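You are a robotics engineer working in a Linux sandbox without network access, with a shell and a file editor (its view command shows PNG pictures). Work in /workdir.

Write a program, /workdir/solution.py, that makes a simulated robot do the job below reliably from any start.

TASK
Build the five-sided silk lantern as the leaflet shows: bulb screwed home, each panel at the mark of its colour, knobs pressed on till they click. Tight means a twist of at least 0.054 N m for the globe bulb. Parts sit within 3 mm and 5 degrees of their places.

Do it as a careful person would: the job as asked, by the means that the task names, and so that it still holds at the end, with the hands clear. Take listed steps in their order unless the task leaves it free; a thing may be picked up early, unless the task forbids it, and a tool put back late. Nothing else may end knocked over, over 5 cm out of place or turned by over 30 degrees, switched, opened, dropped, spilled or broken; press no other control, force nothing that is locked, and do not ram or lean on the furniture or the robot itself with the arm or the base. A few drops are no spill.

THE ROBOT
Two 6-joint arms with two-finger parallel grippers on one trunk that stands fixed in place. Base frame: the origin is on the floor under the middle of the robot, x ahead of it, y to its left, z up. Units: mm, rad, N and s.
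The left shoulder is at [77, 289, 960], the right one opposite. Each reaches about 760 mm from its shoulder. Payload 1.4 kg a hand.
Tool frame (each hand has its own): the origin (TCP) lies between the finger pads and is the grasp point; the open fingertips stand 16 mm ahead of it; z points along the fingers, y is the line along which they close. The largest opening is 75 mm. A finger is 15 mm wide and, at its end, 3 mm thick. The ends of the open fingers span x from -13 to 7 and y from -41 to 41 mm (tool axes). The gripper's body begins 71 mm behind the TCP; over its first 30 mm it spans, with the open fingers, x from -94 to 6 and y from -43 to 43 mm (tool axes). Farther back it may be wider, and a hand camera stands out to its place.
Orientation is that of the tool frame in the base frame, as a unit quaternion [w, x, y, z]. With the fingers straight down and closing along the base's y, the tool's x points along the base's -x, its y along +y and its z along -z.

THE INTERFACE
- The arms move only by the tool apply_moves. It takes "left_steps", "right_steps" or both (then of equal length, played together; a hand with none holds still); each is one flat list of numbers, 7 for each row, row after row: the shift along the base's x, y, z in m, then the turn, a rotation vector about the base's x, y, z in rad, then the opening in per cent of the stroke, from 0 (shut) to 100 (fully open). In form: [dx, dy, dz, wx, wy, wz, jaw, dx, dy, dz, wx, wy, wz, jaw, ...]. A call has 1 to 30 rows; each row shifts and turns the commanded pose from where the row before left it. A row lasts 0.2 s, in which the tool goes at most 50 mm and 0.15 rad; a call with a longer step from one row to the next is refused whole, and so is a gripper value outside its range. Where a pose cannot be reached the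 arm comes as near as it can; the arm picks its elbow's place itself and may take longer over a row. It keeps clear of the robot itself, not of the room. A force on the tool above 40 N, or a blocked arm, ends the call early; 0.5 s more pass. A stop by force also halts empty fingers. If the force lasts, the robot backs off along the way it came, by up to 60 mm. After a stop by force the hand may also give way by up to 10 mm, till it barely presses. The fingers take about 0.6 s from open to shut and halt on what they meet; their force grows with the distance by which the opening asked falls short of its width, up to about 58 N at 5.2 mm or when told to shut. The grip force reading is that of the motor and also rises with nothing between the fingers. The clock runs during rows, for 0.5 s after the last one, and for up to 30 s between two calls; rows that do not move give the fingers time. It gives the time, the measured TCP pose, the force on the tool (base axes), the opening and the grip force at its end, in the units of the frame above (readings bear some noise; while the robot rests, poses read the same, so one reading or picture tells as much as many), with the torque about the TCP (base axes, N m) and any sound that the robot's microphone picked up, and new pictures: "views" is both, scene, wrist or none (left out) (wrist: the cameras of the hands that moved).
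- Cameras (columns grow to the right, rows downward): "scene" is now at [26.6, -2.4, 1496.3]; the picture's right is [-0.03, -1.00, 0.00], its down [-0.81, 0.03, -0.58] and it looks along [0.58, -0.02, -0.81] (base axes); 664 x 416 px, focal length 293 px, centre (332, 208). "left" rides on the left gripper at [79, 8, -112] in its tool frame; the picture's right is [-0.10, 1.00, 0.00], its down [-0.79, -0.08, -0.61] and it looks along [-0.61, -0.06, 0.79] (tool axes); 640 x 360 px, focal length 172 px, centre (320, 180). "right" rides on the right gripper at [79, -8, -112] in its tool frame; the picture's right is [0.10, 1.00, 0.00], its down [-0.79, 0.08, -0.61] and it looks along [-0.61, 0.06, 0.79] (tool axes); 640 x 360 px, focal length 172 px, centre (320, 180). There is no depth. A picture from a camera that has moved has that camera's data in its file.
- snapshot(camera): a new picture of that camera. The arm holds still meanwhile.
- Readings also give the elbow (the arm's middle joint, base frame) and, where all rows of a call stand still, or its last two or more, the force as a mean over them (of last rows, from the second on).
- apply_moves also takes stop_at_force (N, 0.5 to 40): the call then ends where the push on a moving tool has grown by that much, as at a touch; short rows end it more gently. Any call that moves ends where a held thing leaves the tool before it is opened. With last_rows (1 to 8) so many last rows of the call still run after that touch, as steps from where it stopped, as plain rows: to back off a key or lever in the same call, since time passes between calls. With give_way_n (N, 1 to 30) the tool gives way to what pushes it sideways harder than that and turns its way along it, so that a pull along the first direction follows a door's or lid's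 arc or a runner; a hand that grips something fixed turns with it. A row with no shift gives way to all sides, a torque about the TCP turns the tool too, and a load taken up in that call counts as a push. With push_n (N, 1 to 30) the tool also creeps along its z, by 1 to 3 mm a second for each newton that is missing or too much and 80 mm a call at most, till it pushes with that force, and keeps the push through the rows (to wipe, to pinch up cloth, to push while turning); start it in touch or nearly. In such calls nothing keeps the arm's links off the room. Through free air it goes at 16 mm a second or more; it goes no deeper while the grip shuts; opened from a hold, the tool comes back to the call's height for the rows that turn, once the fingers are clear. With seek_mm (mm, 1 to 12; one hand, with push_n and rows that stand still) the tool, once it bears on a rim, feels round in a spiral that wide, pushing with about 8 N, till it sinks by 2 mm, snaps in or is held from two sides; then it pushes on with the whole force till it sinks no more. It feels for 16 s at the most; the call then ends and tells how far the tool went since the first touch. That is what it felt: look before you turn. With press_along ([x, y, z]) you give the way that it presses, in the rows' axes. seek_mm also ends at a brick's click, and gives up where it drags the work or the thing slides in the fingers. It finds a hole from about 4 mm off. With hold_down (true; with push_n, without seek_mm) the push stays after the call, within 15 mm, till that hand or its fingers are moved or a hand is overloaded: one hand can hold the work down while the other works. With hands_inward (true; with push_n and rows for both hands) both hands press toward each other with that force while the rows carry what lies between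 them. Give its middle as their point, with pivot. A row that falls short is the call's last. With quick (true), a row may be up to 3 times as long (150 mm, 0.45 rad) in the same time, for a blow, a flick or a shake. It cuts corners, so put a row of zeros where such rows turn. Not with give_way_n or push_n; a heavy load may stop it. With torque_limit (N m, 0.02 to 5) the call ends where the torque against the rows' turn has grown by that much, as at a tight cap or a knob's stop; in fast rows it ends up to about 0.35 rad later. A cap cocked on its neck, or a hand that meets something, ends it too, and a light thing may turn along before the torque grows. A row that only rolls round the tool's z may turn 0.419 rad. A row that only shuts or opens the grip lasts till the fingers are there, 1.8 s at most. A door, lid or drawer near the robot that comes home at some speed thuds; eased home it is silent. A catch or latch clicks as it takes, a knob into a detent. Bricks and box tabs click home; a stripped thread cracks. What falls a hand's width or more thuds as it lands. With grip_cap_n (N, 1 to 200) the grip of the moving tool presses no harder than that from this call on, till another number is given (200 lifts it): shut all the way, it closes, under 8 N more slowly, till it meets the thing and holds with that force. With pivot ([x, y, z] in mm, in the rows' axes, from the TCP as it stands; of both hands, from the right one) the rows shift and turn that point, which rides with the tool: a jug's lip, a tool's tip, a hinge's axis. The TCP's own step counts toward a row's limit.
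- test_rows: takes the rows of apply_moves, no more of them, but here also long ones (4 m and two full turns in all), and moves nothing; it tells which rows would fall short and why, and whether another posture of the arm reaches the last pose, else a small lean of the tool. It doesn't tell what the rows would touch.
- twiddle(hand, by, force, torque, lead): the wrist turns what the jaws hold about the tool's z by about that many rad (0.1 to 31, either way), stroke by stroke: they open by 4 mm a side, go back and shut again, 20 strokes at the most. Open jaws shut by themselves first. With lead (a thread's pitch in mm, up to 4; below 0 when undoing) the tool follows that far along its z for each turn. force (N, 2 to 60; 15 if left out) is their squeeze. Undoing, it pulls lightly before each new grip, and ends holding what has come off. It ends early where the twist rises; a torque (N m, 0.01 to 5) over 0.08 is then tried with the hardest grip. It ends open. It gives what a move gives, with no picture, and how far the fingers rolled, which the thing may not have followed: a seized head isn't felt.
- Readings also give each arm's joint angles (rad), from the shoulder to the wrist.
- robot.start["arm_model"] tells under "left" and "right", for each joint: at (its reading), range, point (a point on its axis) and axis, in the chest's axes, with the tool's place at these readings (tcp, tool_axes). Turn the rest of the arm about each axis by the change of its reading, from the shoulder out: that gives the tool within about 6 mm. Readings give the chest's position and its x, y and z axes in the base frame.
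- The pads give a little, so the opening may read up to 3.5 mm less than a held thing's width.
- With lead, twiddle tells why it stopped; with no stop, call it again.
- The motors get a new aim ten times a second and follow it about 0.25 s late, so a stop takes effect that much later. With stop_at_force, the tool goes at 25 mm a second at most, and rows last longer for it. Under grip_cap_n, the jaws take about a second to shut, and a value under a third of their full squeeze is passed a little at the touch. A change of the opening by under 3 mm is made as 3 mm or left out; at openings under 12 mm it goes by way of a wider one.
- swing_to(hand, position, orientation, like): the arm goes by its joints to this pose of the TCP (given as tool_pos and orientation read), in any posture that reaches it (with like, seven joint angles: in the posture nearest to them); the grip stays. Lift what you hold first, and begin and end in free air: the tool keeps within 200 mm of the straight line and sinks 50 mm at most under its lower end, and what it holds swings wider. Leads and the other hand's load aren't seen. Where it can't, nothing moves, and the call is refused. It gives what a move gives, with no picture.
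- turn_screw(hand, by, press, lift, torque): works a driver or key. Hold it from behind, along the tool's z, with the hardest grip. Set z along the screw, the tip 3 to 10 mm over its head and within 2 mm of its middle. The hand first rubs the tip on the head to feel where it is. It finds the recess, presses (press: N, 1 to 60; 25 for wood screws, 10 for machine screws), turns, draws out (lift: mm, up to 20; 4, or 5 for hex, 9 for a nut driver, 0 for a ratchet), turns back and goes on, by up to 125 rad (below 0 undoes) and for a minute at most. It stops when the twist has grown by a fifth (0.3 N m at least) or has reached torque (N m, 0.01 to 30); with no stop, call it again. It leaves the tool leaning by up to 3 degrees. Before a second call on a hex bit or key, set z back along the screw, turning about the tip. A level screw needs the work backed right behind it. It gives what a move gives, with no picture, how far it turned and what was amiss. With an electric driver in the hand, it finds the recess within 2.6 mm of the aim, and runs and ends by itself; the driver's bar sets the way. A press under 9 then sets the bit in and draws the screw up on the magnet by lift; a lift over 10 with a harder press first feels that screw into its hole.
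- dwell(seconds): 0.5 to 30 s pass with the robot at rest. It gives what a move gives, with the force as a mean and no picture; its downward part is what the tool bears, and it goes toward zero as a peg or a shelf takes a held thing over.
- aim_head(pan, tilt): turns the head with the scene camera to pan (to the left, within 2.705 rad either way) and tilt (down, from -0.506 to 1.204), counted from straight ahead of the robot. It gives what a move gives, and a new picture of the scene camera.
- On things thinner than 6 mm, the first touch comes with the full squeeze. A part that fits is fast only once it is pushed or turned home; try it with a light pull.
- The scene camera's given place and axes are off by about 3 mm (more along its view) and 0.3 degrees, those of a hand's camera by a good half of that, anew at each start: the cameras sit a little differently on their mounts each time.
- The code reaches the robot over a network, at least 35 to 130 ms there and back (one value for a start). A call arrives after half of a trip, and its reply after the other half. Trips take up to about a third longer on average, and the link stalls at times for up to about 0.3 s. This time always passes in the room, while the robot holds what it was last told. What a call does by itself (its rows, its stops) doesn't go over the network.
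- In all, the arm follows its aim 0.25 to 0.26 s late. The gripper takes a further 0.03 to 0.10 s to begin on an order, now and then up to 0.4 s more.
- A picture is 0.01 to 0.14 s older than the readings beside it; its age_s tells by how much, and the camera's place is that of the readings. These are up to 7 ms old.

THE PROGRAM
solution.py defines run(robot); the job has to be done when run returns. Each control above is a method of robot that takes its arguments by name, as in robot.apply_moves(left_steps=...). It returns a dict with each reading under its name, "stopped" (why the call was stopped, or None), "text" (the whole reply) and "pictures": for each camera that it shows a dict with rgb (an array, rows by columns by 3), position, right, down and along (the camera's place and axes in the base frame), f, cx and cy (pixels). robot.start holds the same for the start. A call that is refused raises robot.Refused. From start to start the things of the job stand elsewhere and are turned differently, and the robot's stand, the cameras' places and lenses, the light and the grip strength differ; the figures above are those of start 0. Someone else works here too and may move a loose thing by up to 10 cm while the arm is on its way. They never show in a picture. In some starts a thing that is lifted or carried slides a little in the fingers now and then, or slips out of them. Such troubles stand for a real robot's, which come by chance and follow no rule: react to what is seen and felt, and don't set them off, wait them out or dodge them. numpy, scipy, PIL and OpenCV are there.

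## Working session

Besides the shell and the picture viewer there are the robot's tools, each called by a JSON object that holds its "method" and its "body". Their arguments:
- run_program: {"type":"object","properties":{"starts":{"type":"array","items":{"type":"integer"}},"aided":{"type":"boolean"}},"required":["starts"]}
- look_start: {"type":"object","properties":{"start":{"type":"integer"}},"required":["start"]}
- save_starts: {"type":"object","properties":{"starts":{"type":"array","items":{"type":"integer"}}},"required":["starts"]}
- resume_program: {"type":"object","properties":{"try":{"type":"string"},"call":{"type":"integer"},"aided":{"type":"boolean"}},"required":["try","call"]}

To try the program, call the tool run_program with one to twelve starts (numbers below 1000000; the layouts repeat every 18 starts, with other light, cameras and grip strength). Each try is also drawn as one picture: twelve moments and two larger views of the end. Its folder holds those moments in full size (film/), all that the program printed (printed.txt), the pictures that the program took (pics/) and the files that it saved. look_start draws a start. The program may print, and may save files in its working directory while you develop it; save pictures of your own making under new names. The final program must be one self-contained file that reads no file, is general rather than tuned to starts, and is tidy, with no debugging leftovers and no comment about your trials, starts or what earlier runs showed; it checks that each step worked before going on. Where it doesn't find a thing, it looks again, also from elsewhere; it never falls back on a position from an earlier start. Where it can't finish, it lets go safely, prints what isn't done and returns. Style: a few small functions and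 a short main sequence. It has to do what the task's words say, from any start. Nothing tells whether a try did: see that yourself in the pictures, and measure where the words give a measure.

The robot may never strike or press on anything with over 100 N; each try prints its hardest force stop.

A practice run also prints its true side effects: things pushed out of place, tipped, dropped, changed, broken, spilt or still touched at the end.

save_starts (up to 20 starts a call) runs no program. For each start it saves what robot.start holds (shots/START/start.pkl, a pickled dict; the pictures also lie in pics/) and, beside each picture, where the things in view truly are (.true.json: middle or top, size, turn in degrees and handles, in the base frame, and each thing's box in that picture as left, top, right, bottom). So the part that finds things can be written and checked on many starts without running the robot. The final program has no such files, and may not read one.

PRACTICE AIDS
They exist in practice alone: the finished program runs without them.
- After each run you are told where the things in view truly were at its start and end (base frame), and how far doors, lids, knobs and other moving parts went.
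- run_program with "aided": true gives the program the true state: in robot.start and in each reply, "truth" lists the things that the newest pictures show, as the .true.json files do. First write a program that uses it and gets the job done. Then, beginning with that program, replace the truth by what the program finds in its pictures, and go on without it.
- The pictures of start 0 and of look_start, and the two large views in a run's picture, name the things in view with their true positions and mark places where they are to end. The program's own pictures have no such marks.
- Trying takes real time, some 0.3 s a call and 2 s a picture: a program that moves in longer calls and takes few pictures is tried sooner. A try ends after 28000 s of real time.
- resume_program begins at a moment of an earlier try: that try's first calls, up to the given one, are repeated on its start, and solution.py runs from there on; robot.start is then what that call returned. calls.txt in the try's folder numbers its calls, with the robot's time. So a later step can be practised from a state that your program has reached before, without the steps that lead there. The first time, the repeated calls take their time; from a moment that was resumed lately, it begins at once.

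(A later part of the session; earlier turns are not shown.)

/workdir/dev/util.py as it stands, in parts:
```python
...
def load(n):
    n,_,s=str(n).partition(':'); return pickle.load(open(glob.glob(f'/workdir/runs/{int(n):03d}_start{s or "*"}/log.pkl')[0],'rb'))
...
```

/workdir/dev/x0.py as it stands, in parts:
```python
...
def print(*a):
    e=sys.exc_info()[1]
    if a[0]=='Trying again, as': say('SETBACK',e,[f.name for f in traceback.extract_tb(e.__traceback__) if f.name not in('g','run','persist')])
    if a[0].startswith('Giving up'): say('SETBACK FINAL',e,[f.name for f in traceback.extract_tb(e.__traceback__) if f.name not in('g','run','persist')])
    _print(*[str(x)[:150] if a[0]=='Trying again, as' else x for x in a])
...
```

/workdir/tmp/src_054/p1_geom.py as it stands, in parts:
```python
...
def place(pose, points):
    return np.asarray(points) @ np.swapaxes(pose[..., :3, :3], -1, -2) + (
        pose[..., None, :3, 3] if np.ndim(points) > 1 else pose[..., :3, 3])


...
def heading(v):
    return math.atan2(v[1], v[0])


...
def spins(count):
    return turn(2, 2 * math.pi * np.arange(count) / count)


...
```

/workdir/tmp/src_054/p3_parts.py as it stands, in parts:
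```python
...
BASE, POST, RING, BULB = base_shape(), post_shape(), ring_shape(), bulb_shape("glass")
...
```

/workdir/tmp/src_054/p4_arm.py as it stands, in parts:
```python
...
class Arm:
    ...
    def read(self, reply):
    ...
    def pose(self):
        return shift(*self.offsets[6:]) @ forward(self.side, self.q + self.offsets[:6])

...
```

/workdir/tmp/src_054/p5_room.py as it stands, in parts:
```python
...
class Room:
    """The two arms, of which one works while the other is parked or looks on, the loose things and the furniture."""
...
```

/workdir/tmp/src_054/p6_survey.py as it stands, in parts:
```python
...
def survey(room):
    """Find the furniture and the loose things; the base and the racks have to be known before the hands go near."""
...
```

```bash
cd /workdir/dev; export OMP_NUM_THREADS=1; cat > a101.py <<'E'
from util import *
import util
from a33 import fake_room
def head_room(run):
    L=load(run); r=next(r for r in L if r['call']=='aim_head')
    class R:
        Refused=Exception; start=L[0]
        def aim_head(s,**k):
            d=dict(r['pictures']['scene']); d['rgb']=cv2.imdecode(d['rgb'],1); return dict(r,pictures=dict(scene=d))
    room=Room(R()); room.parked={'left','right'}
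    for a in room.arms: a.read([x for x in L[:r['n']+1] if 'left_tool_pos' in x][-1])
    return room,r
if __name__=='__main__':
    room,r=head_room(sys.argv[1]); _bf=util.best_fit
    def bf(picture,shape,poses,*a,**k):
        if getattr(shape,'members',[[0]])[0][0] is BULB:
            for p in poses: f=_bf(picture,shape,[p],*a,**k); print(p[:3,3],round(math.degrees(heading(p[:3,2]))),'->',f.pose[:3,3],round(math.degrees(heading(f.pose[:3,2]))),'%.2f'%f.clarity)
        return _bf(picture,shape,poses,*a,**k)
    util.best_fit=bf; survey(room); print([t for t in r['truth'] if 'bulb' in t['name']]); print(room.table[:3,3])
E
python a101.py 54:88
```

```text
[ 635.82 -320.26  746.33] 156 -> [ 645.29 -324.39  746.33] 156 0.12
[ 639.74 -316.26  746.25] 168 -> [ 650.51 -326.67  746.26] 170 0.35
[ 643.74 -312.26  746.25] 180 -> [ 635.41 -306.18  746.25] 178 0.06
[ 627.82 -416.26  746.33] 144 -> [ 630.73 -416.48  746.33] 144 0.12
[ 647.82 -320.26  746.33] 168 -> [ 655.28 -324.33  746.33] 167 0.12
[{'name': 'globe bulb', 'centre': [548.0, 346.0, 756.0], 'size': [41.0, 41.0, 65.0], 'yaw': 94.0, 'tilt': 70, 'foot_top_z': [721.0, 790.0]}]
[290.56 464.03 739.94]
```

```bash
cd /workdir/dev; export OMP_NUM_THREADS=1; cat > a102.py <<'E'
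from util import *
import util
from a101 import head_room
runs=[f.split('/')[2] for f in sorted(glob.glob('../runs/05[0234]_start*/log.pkl'))][int(sys.argv[1])::2]
for d in runs:
    run=d[:3]+':'+d[9:]; room,r=head_room(run); T=r['truth']; cl={}
    _sp=util.spot
    def sp(room,th,pic): f=_sp(room,th,pic); cl[id(th)]=f.clarity; return f
    util.spot=sp; util.search=lambda *a: None; t=time.time(); survey(room); util.spot=_sp; out=[]
    for th in room.things:
        if th.on: continue
        c={'base':[10.13,0,30],'ring':[0,0,5],'bulb':[0,0,32.5]}.get(th.name,[0,0,0]); key=th.name
        if key in('base','bulb','ring'):
            tt=[x for x in T if key in x['name'] and (key!='bulb' or 'globe' in x['name'])]
            e=min([np.linalg.norm(place(th.pose@s,np.array(c,float))[:2]-x['centre'][:2]) for x in tt for s in (spins(5) if key=='base' else spins(1))] or [-1])
        elif 'rack' in key:
            tt=[x['centre'][:2] for x in T if key.split()[0] in x['name']]; e=np.linalg.norm(np.mean(tt,0)-th.pose[:2,3]) if len(tt)==5 else -1
        else: continue
        out.append('%s %.2f/%d%s'%(key[:3],cl[id(th)],e,'!!' if e>22 else ''))
    kn=[x['centre'][:2] for x in T if 'ball knob' in x['name']]
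    print(run,*out,'knobs',*['%.2f'%cl[id(k)] for k in room.knobs],[int(min(np.linalg.norm(k.pose[:2,3]-c) for k in room.knobs)) for c in kn],'%.0fs'%(time.time()-t),flush=True)
E
(python a102.py 0 > ../tmp/s0.txt & python a102.py 1 > ../tmp/s1.txt; wait); cat ../tmp/s0.txt ../tmp/s1.txt | sort > ../tmp/surv_old.txt; cat ../tmp/surv_old.txt | cut -c1-150
```

```text
Still running in the background as job /tmp/bash_jobs.1000/f764f0645071 (pid 17085).
```

```bash
cd /workdir; cat /tmp/bash_jobs.1000/f764f0645071/rc 2>/dev/null; ls tmp/surv_old.txt tmp/s0.txt tmp/s1.txt; wc -l src/*.py; grep -c '!!' tmp/s0.txt tmp/s1.txt; wc -l tmp/s0.txt tmp/s1.txt
```

```text
tmp/s0.txt
tmp/s1.txt
  175 src/p1_geom.py
  310 src/p2_vision.py
  120 src/p3_parts.py
  193 src/p4_arm.py
  213 src/p5_room.py
  110 src/p6_survey.py
  144 src/p7_plan.py
  316 src/p8_skills.py
  247 src/p9_job.py
 1828 total
tmp/s0.txt:0
tmp/s1.txt:0
  10 tmp/s0.txt
  10 tmp/s1.txt
  20 totalls: cannot access 'tmp/surv_old.txt': No such file or directory
```

```bash
cd /workdir; cat src/p8*.py
```

```text
# ---------------------------------------------------------------- handling the parts

PECKS, SPOTS = 10, box_corners(np.arange(-5, 5.1, 0.5), np.arange(-5, 5.1, 0.5), [0])
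# A post that fell back into its bore may have turned there; its key is tried at these angles in turn.
FALLEN_POST = (-12, 0, 6, -6, 12)


def sight(room, arm, thing, play=None, trace=1.0):
    """Find a thing at its place, or at least this share of its edges."""
    fit = room.see(arm, thing, play)
    if not fit.good and fit.share < trace:
        raise Setback("the %s is not where it was" % thing.name, thing)


def view(room, arm, point, distance, yaws=range(0, 360, 15)):
    """Take a hand to where its camera looks down on a point."""
    tools = hand_poses(point, yaws, range(0, 41, 10)) @ shift(z=-distance)
    room.go(arm, tools[room.cost(arm, tools, arm.opening, 20.0).argmin()])


def search(room, thing):
    """Look for a thing with the head and, until it shows beyond doubt, with the hands from several places."""
    finds = [spot(room, thing, head_picture(room))]
    for x, y in ((230, 180), (230, 0), (380, 250), (230, -180), (380, -100), (330, -380)):
        if believe(room, thing, finds[-1], WARY):
            return
        arm = room.left if y >= 0 else room.right
        with contextlib.suppress(Setback):
            view(room, arm, (x, y, TABLE), 170)
        finds.append(spot(room, thing, arm.look()))
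    if not believe(room, thing, max(finds, key=lambda find: find.clarity)):
        room.blanks.clear()
        raise Setback("the %s is nowhere to be seen" % thing.name)


def peer(room, point, offset):
    """Bring either hand's camera, if one can get there, steeply over a point at this offset in the tool frame."""
    tools = hand_poses(point, range(0, 360, 15), range(0, 41, 10))[:, None] @ turn(2, np.radians(range(-100, 101, 25)))
    tools = tools.reshape(-1, 4, 4) @ inv(shift(*offset))
    costs = np.array([room.cost(arm, tools, 30, 12.0) - 5 * unit(place(tools, arm.mount[:3, 3]) - point)[:, 2]
                      for arm in room.arms]) + np.where(tools[:, 2, 3] < TABLE + 42, np.inf, 0)
    which, k = np.unravel_index(costs.argmin(), costs.shape)
    if costs[which, k] < np.inf:
        room.go(room.arms[which], tools[k], 30)
        return room.arms[which]


def size_up(room, part):
    """From afar a bulb or a knob is little more than a ball: look straight down on it to see how it lies."""
    ball = np.r_[place(part.pose, KNOB_HEIGHT * UP)[:2], TABLE + KNOB_HEIGHT]
    arm = peer(room, ball, (75, 0, -15)) if part.kind is KNOBS else peer(room, place(part.pose, GLOBE_HEIGHT * UP), (40, 0, 70))
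    if arm is None:
        return
    if part.kind is BULBS:
        believe(room, part, spot(room, part, arm.look()))
    else:
        poses = set_down(shift(*ball)) @ np.r_[spins(1), spins(12) @ LYING_KNOB]
        found = best_fit(arm.look(), KNOB, poses, room.solids(part), play=(6, 6, 3, 0.05, 0.05, 10)).pose
        part.pose = shift(*ball - place(found, KNOB_HEIGHT * UP)) @ found
    sight(room, arm, part, part.play)


def look_on(room, arm):
    """A hand sees a tall part only end on: bring the other one to a new place, from where it sees the part's side."""
    other, frame = arm.other, upright(arm.held.pose[:3, 3], heading(arm.pose[:3, 1]) - math.pi / 2)
    angles, downs, distances = box_corners(np.radians([*range(-45, 46, 15), *range(135, 226, 15)]), (0.2, 0.6), (190, 240)).T
    eyes = place(frame, np.c_[np.sin(angles), np.cos(angles), downs] * (distances / np.hypot(1, downs))[:, None])
    tools = hand_poses((0, 0, 0), range(0, 360, 15), range(0, 51, 10))
    tools = np.array([shift(*eye) for eye in eyes])[:, None] @ tools @ shift(*-other.mount[:3, 3])
    points = place(inv(tools), place(frame, box_corners((-45, 0, 45), [0], (-110, -40, 30, 110))))
    ahead = place(inv(other.mount), points)
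    blocked = hidden(points.reshape(-1, 3), other.mount[:3, 3], gripper_shape(other.opening).solids(np.eye(4), 3))
    seen = np.all(np.abs(ahead[..., :2]) < ahead[..., 2:] * [1.6, 0.95], -1) & ~blocked.reshape(points.shape[:-1])
    stale = np.linalg.norm(eyes - place(other.pose, other.mount[:3, 3]), axis=1) < 80
    costs = 8 * (1 - seen.mean(-1)) + (2 * np.sin(angles) ** 2 + distances / 100 + 2 * stale)[:, None]
    fair = seen.mean(-1) > 0.7
    costs = costs[fair] + room.cost(other, tools[fair], other.opening, 30.0, also=[bulk(arm)])
    for k in costs.argsort()[:min(3, np.isfinite(costs).sum())]:
        if room.route(other, other.posture(tools[fair][k]), 16.0) is not None:
            return room.travel(other, tools[fair][k])


def approach(room, arm, part, grasp, distance, must_see):
    if part.on:
        sight(room, arm, part.on)
    sight(room, arm, part, trace=1.0 if must_see else 0.0)
    goal = part.pose @ grasp @ shift(z=-distance)
    arm.glide(goal, 12 if distance else 6)
    arm.settle(goal, 1.5 if distance else 1.0)


def feel_table(arm):
    """Touch the table with the fingertips, which tells the hand's height better than the sight of a small thing."""
    for _ in range(3):
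        before = arm.pose[2, 3]
        arm.dip(7)
        if arm.pose[2, 3] > before - 5:
            tips = place(arm.pose, box_corners((-7, 6), (-arm.opening / 2, arm.opening / 2), [16]))
            arm.correct(np.eye(9)[8] * (TABLE - tips[:, 2].min()))
            return arm.dip(-5)


def close_in(room, arm, part, grasp):
    """Bring the open hand to a grasp, given in the part's frame, looking at the part on the way."""
    room.go(arm, part.pose @ grasp @ shift(z=-STAND_OFF), part.kind.opening)
    arm.way_out = arm.pose
    approach(room, arm, part, grasp, CLOSE, must_see=part.kind is not SILKS)
    approach(room, arm, part, grasp, 0.0, must_see=part.kind is not SILKS and part.kind is not KNOBS)
    if part.kind is KNOBS and not part.on:
        feel_table(arm)
        approach(room, arm, part, grasp, 0.0, must_see=False)


def take(room, part, move):
    """Grip a part as the move has it, unless the hand holds it already."""
    arm, kind = move.arm, part.kind
    arm.planned_hold = inv(move.grasp)
    if arm.held:
        return
    part.pose = move.start
    close_in(room, arm, part, move.grasp)
    error = twist_to(np.eye(4), inv(part.pose @ move.grasp) @ arm.pose)
    arm.grip(0, grip_cap_n=kind.squeeze)
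    part.origin, arm.clicked = part.whereabouts, False
    arm.held, arm.hold = part, inv(move.grasp @ nudged(np.eye(4), error * [1, 0, 1, 0, 1, 0]))
    if not arm.grips:
        arm.held, part.tumbled = None, True
        raise Setback("the fingers missed the %s" % part.name)
    arm.way_out = raised(arm.pose, lift_from(part.pose, kind))


def let_go(arm, kind):
    arm.held, arm.way_out = None, arm.pose @ shift(z=-STAND_OFF)
    arm.grip(kind.opening)
    arm.withdraw()


def take_aim(room, arm, host=None, most_turn=8):
    """See afresh how the part sits in the fingers, and where its host is, with the other hand too if it looks on."""
    kind, arm.hold_doubt = arm.held.kind, spread(ANY_SLIP, arm.pose, arm.held.pose)
    if not arm.grips:
        raise Setback("the %s has slipped out" % arm.held.name)
    if host:
        sight(room, arm, host, trace=0.25)
    if kind.slip and not room.see_held(arm, arm, kind.slip):
        room.see_held(arm, arm, 2.5 * np.array(kind.slip))
    if host and arm.other.name not in room.parked and room.see(arm.other, host).good:
        room.see_held(arm, arm.other, kind.side_slip)
    if not near(arm.hold, arm.planned_hold, np.inf, most_turn):
        raise Setback("the %s has turned in the fingers" % arm.held.name)


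def height(arm, seat):
    return arm.held.pose[2, 3] - seat[2, 3]


def feel_tip(arm, seat):
    """The held part's tip rests on its seat's rim: correct the part's pose in the way that the picture left open."""
    part = arm.held.pose
    rates = np.r_[UP, np.cross(part[:3, 2] * arm.held.kind.tip, UP)]
    leaning = arm.hold_doubt @ rates
    gap = np.clip(arm.held.kind.entry - height(arm, seat), -3, 3)
    arm.held.pose = nudged(part, 0.8 * gap * leaning / (rates @ leaning))
    arm.hold = inv(arm.pose) @ arm.held.pose


def peck(arm, seat, belief):
    """Set the held part's tip down where its way in most likely is; if it doesn't go in there, that grows less likely."""
    kind, spot = arm.held.kind, SPOTS[belief.argmax()]
    arm.settle(seat @ shift(*spot + kind.entry * UP) @ inv(arm.hold), 0.6, place(arm.hold, kind.tip * UP), 7, True)
    arm.dip(height(arm, seat) - kind.entry + 2)
    landing = place(inv(seat) @ arm.held.pose, kind.tip * UP)
    arm.dip(6)
    if height(arm, seat) < kind.entry - 4.5:
        return True
    feel_tip(arm, seat)
    trail = np.linspace(landing, place(inv(seat) @ arm.held.pose, kind.tip * UP), 8)
    belief *= 1 - 0.85 * np.exp(-((SPOTS - trail[:, None])[..., :2] ** 2).sum(2).min(0) / 1.5)
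    arm.dip(height(arm, seat) - kind.entry - 3)
    return False


def sink(arm, seat):
    """Lower the held part all the way into its seat, stirring where it catches."""
    catches = 0
    while catches < 3:
        before = height(arm, seat)
        arm.glide(raised(seat, max(before - 30, -2)) @ inv(arm.hold), 6 if before > 28 else 3)
        if np.linalg.norm(twist_to(seat, arm.held.pose)[:2]) > 7:
            break
        if height(arm, seat) < 2 or before - 2 < height(arm, seat) < max(5, arm.held.kind.entry / 10):
            return True
        if height(arm, seat) > before - 2:
            arm.stir(raised(seat, before) @ inv(arm.hold), np.zeros(3), 3, rad(2), 4)
            catches += 1
    return arm.clicked


def enter(room, arm, host, at, hover):
    """Peck at the seat until the held part goes in; after every few pecks in vain, rise and take a better aim."""
    kind, across = arm.held.kind, (inv(host.pose @ at) @ arm.pose)[:3, 1]
    belief = np.exp(-((SPOTS ** 2).sum(1) + (SPOTS @ across) ** 2) / 7)
    for attempt in range(PECKS):
        arm.way_out = raised(host.pose @ at, kind.entry + 6) @ inv(arm.hold)
        arm.glide(arm.way_out, 6)
        blocked = arm.force[2] > 3.0
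        if not blocked:
            take_aim(room, arm, host)
            if peck(arm, host.pose @ at, belief):
                arm.held.origin = host.pose @ at, SEATED, host
                if sink(arm, host.pose @ at):
                    return
        if blocked or attempt % 3 == 1:
            arm.withdraw()
            arm.glide(hover(), 8)
            if kind.side_slip:
                look_on(room, arm)
                belief = belief ** 0.3
            take_aim(room, arm, host)
            arm.settle(hover(), 1.5)
    raise Setback("the %s does not go in" % arm.held.name)


def put(room, arm, host, at, entry):
    """Carry the held part to a pose in the host's frame, or in the room's if there is no host, and set it in."""
    def tool(up, aside=0.0):
        return raised((host.pose if host else np.eye(4)) @ at, entry + up) @ shift(y=aside) @ inv(arm.hold)

    arm.withdraw()
    arm.held.on = None
    take_aim(room, arm)
    hovers = [(HOVER, 0), *itertools.product((HOVER, 19, 10), (-22, 22))]
    best = np.argmin(room.cost(arm, np.array([tool(*hover) for hover in hovers]), arm.opening) + [0, 1, 1, 2, 2, 3, 3])
    room.go(arm, tool(*hovers[best]))
    if host and arm.held.kind is BULBS:
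        look_on(room, arm)
    take_aim(room, arm, host)
    arm.settle(tool(*hovers[best]), 1.5)
    if host:
        enter(room, arm, host, at, lambda: tool(*hovers[best]))
    else:
        sink(arm, at)


def swivel(arm, end):
    """Turn the held part where it stands."""
    arm.glide(raised(end, 1.5) @ inv(arm.hold), 20)
    arm.settle(raised(end, 1.5) @ inv(arm.hold), 1.0)


def leave(room, part, move):
    """Take a part to a stop on its way, and let go of it there."""
    take(room, part, move)
    if part.kind is POSTS:
        swivel(move.arm, move.end)
    elif in_lantern(move.end):
        at = inv(room.base.pose) @ move.end
        put(room, move.arm, room.base, at, part.kind.entry)
        nestle(move.arm)
        part.whereabouts = room.base.pose @ at, SEATED, room.base
    else:
        put(room, move.arm, None, move.end, 0.0)
        part.play, part.tumbled = part.unfound[1], part.tumbled or room.setbacks > 0
    let_go(move.arm, part.kind)


def bring(room, part, host, seats):
    """Take a part to the handiest of these seats on the host, leaving it on the way if need be; the hand keeps hold of it."""
    if part.root in missing(room):
        search(room, part.root)
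    for _ in range(5):
        if part.tumbled and (part.kind is BULBS or part.kind is KNOBS) and not (part.on or in_hand(room, part)):
            size_up(room, part)
        move, direct = next_move(room, part, host.pose @ seats)
        if direct:
            at = inv(host.pose) @ move.end
            take(room, part, move)
            twist = FALLEN_POST[room.setbacks % 5] if part.tumbled and part.kind is POSTS else 0
            put(room, move.arm, host, at @ turn(2, rad(twist)), part.kind.entry)
            return move.arm, at
        leave(room, part, move)
    raise Setback("the %s cannot be taken to its place" % part.name)


def nestle(arm):
    arm.bear(3.0)
    arm.bear(0.0)


def press(arm):
    """Press the held knob down harder and harder, until it clicks or the arm can do no more."""
    with contextlib.suppress(Setback):
        for push in range(8, 27, 3):
            if not arm.clicked:
                arm.bear(push)
    arm.anchor()
    arm.bear(0.0)


def build_in(room, part, host, seats, finish=nestle):
    """Set a part into one of the seats, let go of it, and see that it stays there."""
    arm, at = bring(room, part, host, np.array(seats))
    finish(arm)
    if height(arm, host.pose @ at) < -7 and not arm.clicked:
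        raise Setback("nothing bears the %s" % part.name, host)
    let_go(arm, part.kind)
    part.whereabouts = host.pose @ at, SEATED, host
    if not arm.clicked:
        sight(room, arm, room.base)
        seen = room.see(arm, part).good or part.kind is SILKS
        if part.kind is KNOBS or not (seen and near(host.pose @ at, part.pose, 3, 5)):
            part.play = ASKEW
            raise Setback("the %s is not home" % part.name)
    part.pose, part.seated = host.pose @ at, True
```

```bash
cd /workdir; cat src/p9*.py
```

```text
# ---------------------------------------------------------------- the steps of the leaflet

# The wrist's reading (N m) of a tight bulb: twice what is asked, as friction shows in it too.
TIGHT = 0.11


def get_bearings(room):
    """Let each hand look at the base, which shows how far off its readings are, and read the colours of the marks."""
    votes, patch = 0, box_corners(range(-12, 13, 4), (-14, -12, -10), [0])
    for arm in room.arms:
        view(room, arm, place(room.base.pose, DECK * UP), 130)
        arm.calibrate()
        sight(room, arm, room.base)
        votes += np.array([colour_votes(room, arm, room.base, place(side(k), patch)) for k in range(5)])
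    room.marks = matched(votes)


def read_colours(room):
    """Look into the rack at a slant, to tell the panels apart."""
    rack, arm = room.panels[0].on, room.right
    yaw = round(math.degrees(heading(rack.pose[:3, 0])))
    view(room, arm, place(rack.pose, (0, 0, 110)), 70, yaw + np.array([-50, -40, -30, 30, 40, 50]))
    sight(room, arm, rack)
    patch = box_corners(range(-30, 31, 6), [0], range(30, 105, 6))
    votes = [colour_votes(room, arm, panel, patch) for panel in room.panels]
    for panel, colour in zip(room.panels, matched(votes)):
        panel.name, panel.shape = colour + " panel", PANELS[colour]


def arrived(base, goal):
    return np.abs(twist_to(base.pose, goal) / [6, 6, 99, 1, 1, rad(2.5)]).max() < 1


def drag_base(room, goal):
    """Slide the base by its socket; the hand has to lead it, as it lags behind."""
    base, lead = room.base, goal
    cost, arm, grasp, _, _ = best_move(room, base, base.pose, goal)
    if cost == np.inf:
        return
    close_in(room, arm, base, grasp)
    arm.grip(0, grip_cap_n=BASES.squeeze)
    for _ in range(4):
        hold, arm.way_out = inv(arm.pose) @ base.pose, lead @ grasp @ shift(z=-STAND_OFF)
        arm.glide(lead @ grasp, 8, push=-5.0)
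        base.pose = set_down(arm.pose @ hold)
        room.see(arm, base, DRAGGED)
        if arrived(base, goal):
            break
        lead = nudged(lead, twist_to(base.pose, goal).clip(*np.outer((-1, 1), [13, 13, 0, 0, 0, 0.35])))
    arm.bear(0.0)
    let_go(arm, BASES)
    sight(room, arm, base, DRAGGED)
    base.pose = set_down(base.pose)
    sight(room, arm, base, LOOSE)


def make_room(room, pose):
    """Move aside the knobs that could hardly be picked up once the lantern stands in this pose."""
    then = imagine(room, [], [Thing("lantern", LANTERN, pose)])
    for knob in [knob for knob in room.knobs if in_hand(room, knob)] + crowded(room, pose):
        ways = [(best_move(room, knob, knob.pose, stop), best_move(then, knob, stop, stop)) for stop in stops(then, knob)]
        move, later = min(ways, key=lambda way: way[0].cost + way[1].cost)
        if move.cost + later.cost < np.inf:
            leave(room, knob, move)


def place_base(room):
    """Bring the base to where both arms can work on it, unless it still stands there."""
    if room.placed is not None and near(room.base.pose, room.placed, 20, 5):
        return
    goal = work_place(room)
    make_room(room, goal)
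    for _ in range(3):
        if not arrived(room.base, goal):
            drag_base(room, goal)
    make_room(room, room.base.pose)
    room.placed = room.base.pose


def set_bulb(room):
    def steady(arm):
        nestle(arm)
        take_aim(room, arm, room.base, most_turn=25)
        pose = inv(room.base.pose) @ room.bulb.pose
        if math.hypot(*place(pose, GLOBE_HEIGHT * UP)[:2]) > 6 or pose[2, 2] < math.cos(rad(15)):
            raise Setback("the bulb would topple")

    place_base(room)
    build_in(room, room.bulb, room.base, [shift(z=BULB_CAUGHT)], steady)


def on_globe(room, arm, lean, angles):
    """Tool poses that hold the globe of the bulb in its socket, turned by these angles from straight ahead of the arm."""
    globe = place(room.base.pose, (BULB_CAUGHT - 2 + GLOBE_HEIGHT) * UP)
    return hand_poses(globe, math.degrees(heading(globe - shoulder(arm.side))) + np.array(angles), [lean])


def screwing_plan(room):
    """The arm, the least lean and the widest sweep with which the bulb can be turned."""
    for lean, sweep, arm in itertools.product((0, 10, 20, 30), (80, 48), (room.right, room.left)):
        tools = on_globe(room, arm, lean, (0, 0, -sweep, sweep))
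        tools[0] = tools[0] @ shift(z=-STAND_OFF)
        if leeway(arm.posture(tools)).min() > 0.08:
            return arm, lean, sweep
    raise Setback("the bulb is out of reach")


def screw_bulb(room):
    """Turn the bulb stroke by stroke, with a grip so light that it slips before the thread could strip."""
    (arm, lean, sweep), twists = screwing_plan(room), []
    room.go(arm, on_globe(room, arm, lean, [0])[0] @ shift(z=-STAND_OFF), BULBS.opening)
    sight(room, arm, room.base)
    sight(room, arm, room.bulb)
    arm.way_out = arm.pose
    arm.glide(on_globe(room, arm, lean, [0])[0], 8)
    while len(twists) < 90:
        back = on_globe(room, arm, lean, range(-sweep if twists else 0, sweep + 1, 16))
        arm.follow(arm.posture(back))
        arm.settle(back[-1], 1.0)
        arm.grip(0, grip_cap_n=8 if len(twists) < 60 else 12)
        for angle in range(sweep, -sweep, -16):
            arm.follow(arm.posture(on_globe(room, arm, lean, (angle - 5, angle - 11, angle - 16))), rest=2)
            twists.append(arm.twist)
            if sum(twists[-3:]) > 3 * TIGHT:
                let_go(arm, BULBS)
                room.bulb.pose = room.base.pose @ shift(z=BULB_HOME)
                return sight(room, arm, room.bulb)
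        arm.grip(BULBS.opening)
    raise Setback("the bulb does not get tight")


def set_post(room):
    """Set the next post of the rack into the farthest empty hole."""
    holes = vacant(room, room.base, [corner(k) for k in range(5)])
    farthest = max(holes, key=lambda at: np.linalg.norm((room.base.pose @ at)[:3, 3] - shoulder(-1)))
    build_in(room, next(post for post in room.posts if not post.seated), room.base, [farthest])


def set_panel(room):
    """Set the panel that is under way, else the most awkward one, while there are still free sides to leave it in."""
    def urgency(panel):
        cost = best_move(room, panel, panel.pose, room.base.pose @ mark(room, panel)).cost
        return in_hand(room, panel) or panel.on is room.base, max(cost, DETOUR)

    panel = max((panel for panel in room.panels if not panel.seated), key=urgency)
    build_in(room, panel, room.base, [mark(room, panel)])


def set_ring(room):
    """Set the ring over the pins; from then on they stand where it holds them."""
    build_in(room, room.ring, room.base, [shift(z=DECK + POST_HEIGHT)])
    for post in room.posts:
        post.on = room.ring


def set_knob(room):
    """Press a knob on the pin that suits it best: first those with room round them, and those that only one arm reaches."""
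    def urgency(knob):
        return (in_hand(room, knob) or knob.on is not None, knob not in missing(room),
                min(table_gaps(room, knob.pose[None, :3, 3], [knob])[0], 22), np.linalg.norm(knob.pose[:3, 3] - shoulder(-1)))

    loose = [knob for knob in room.knobs if not knob.seated]
    if loose:
        pins = vacant(room, room.ring, [shift(*point) for point in polygon(5, HOLE_RADIUS, RING_HEIGHT)])
        build_in(room, max(loose, key=urgency), room.ring, pins, press)


# ---------------------------------------------------------------- setbacks, and the main sequence

TRIES = 12


def back_off(room):
    """Take the hands out of what they were at. What has slipped out has most likely fallen back; what has clicked stays."""
    for arm in room.arms:
        arm.anchor()
        part = arm.held
        if part and (arm.clicked or not arm.grips):
            part.whereabouts, part.seated, part.tumbled = part.origin, arm.clicked, True
            let_go(arm, part.kind)
        elif arm.way_out is not None:
            arm.grip(arm.jaw if part else max(arm.jaw, arm.opening + 12))
            arm.withdraw()


def find_again(room, thing):
    """A part that was not at its place may lie anywhere on the table; else what it stands on may have been moved."""
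    if thing.kind and not (thing.racked or thing.seated or thing is room.base):
        room.blanks += [thing.pose] * (thing.kind is KNOBS)
        thing.whereabouts, thing.tumbled = thing.unfound, True
    before, root = room.base.pose, thing.root
    believe(room, root, spot(room, root, head_picture(room)), WARY if root in missing(room) else 1.0)
    if room.base.pose is not before:
        arm = room.left if room.right.held else room.right
        view(room, arm, place(room.base.pose, 100 * UP), 150)
        sight(room, arm, room.base, LOOSE)


def persist(room, step):
    """Do a step; after a setback, back off, find anew what was astray and try again."""
    astray = None
    for room.setbacks in range(TRIES):
        try:
            if room.setbacks:
                back_off(room)
            if astray:
                find_again(room, astray)
            return step(room)
        except (Setback, ValueError) as trouble:
            if room.setbacks == TRIES - 1:
                raise Setback(str(trouble))
            print("Trying again, as", trouble)
            astray = getattr(trouble, "astray", None)


def stand_down(room):
    """Set down what the hands still hold, and take them clear."""
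    back_off(room)
    for arm in room.arms:
        if arm.held:
            part, arm.planned_hold = arm.held, arm.hold
            put(room, arm, None, part.origin[0], part.kind.lift)
            let_go(arm, part.kind)
        room.park(arm)


JOB = {"finding the parts": [survey, get_bearings, read_colours],
       "placing the base": [place_base],
       "screwing in the bulb": [set_bulb, screw_bulb],
       "setting the posts": [set_post] * 5,
       "setting the panels": [set_panel] * 5,
       "setting the ring": [set_ring],
       "pressing on the knobs": [set_knob] * 5}


def run(robot):
    room, to_do = Room(robot), list(JOB)
    try:
        for task, steps in JOB.items():
            for step in steps:
                persist(room, step)
            to_do.remove(task)
        print("The lantern is built.")
    except Setback as setback:
        print("Giving up, as %s. Not done: %s." % (setback, ", ".join(to_do)))
    with contextlib.suppress(Setback):
        persist(room, stand_down)
```

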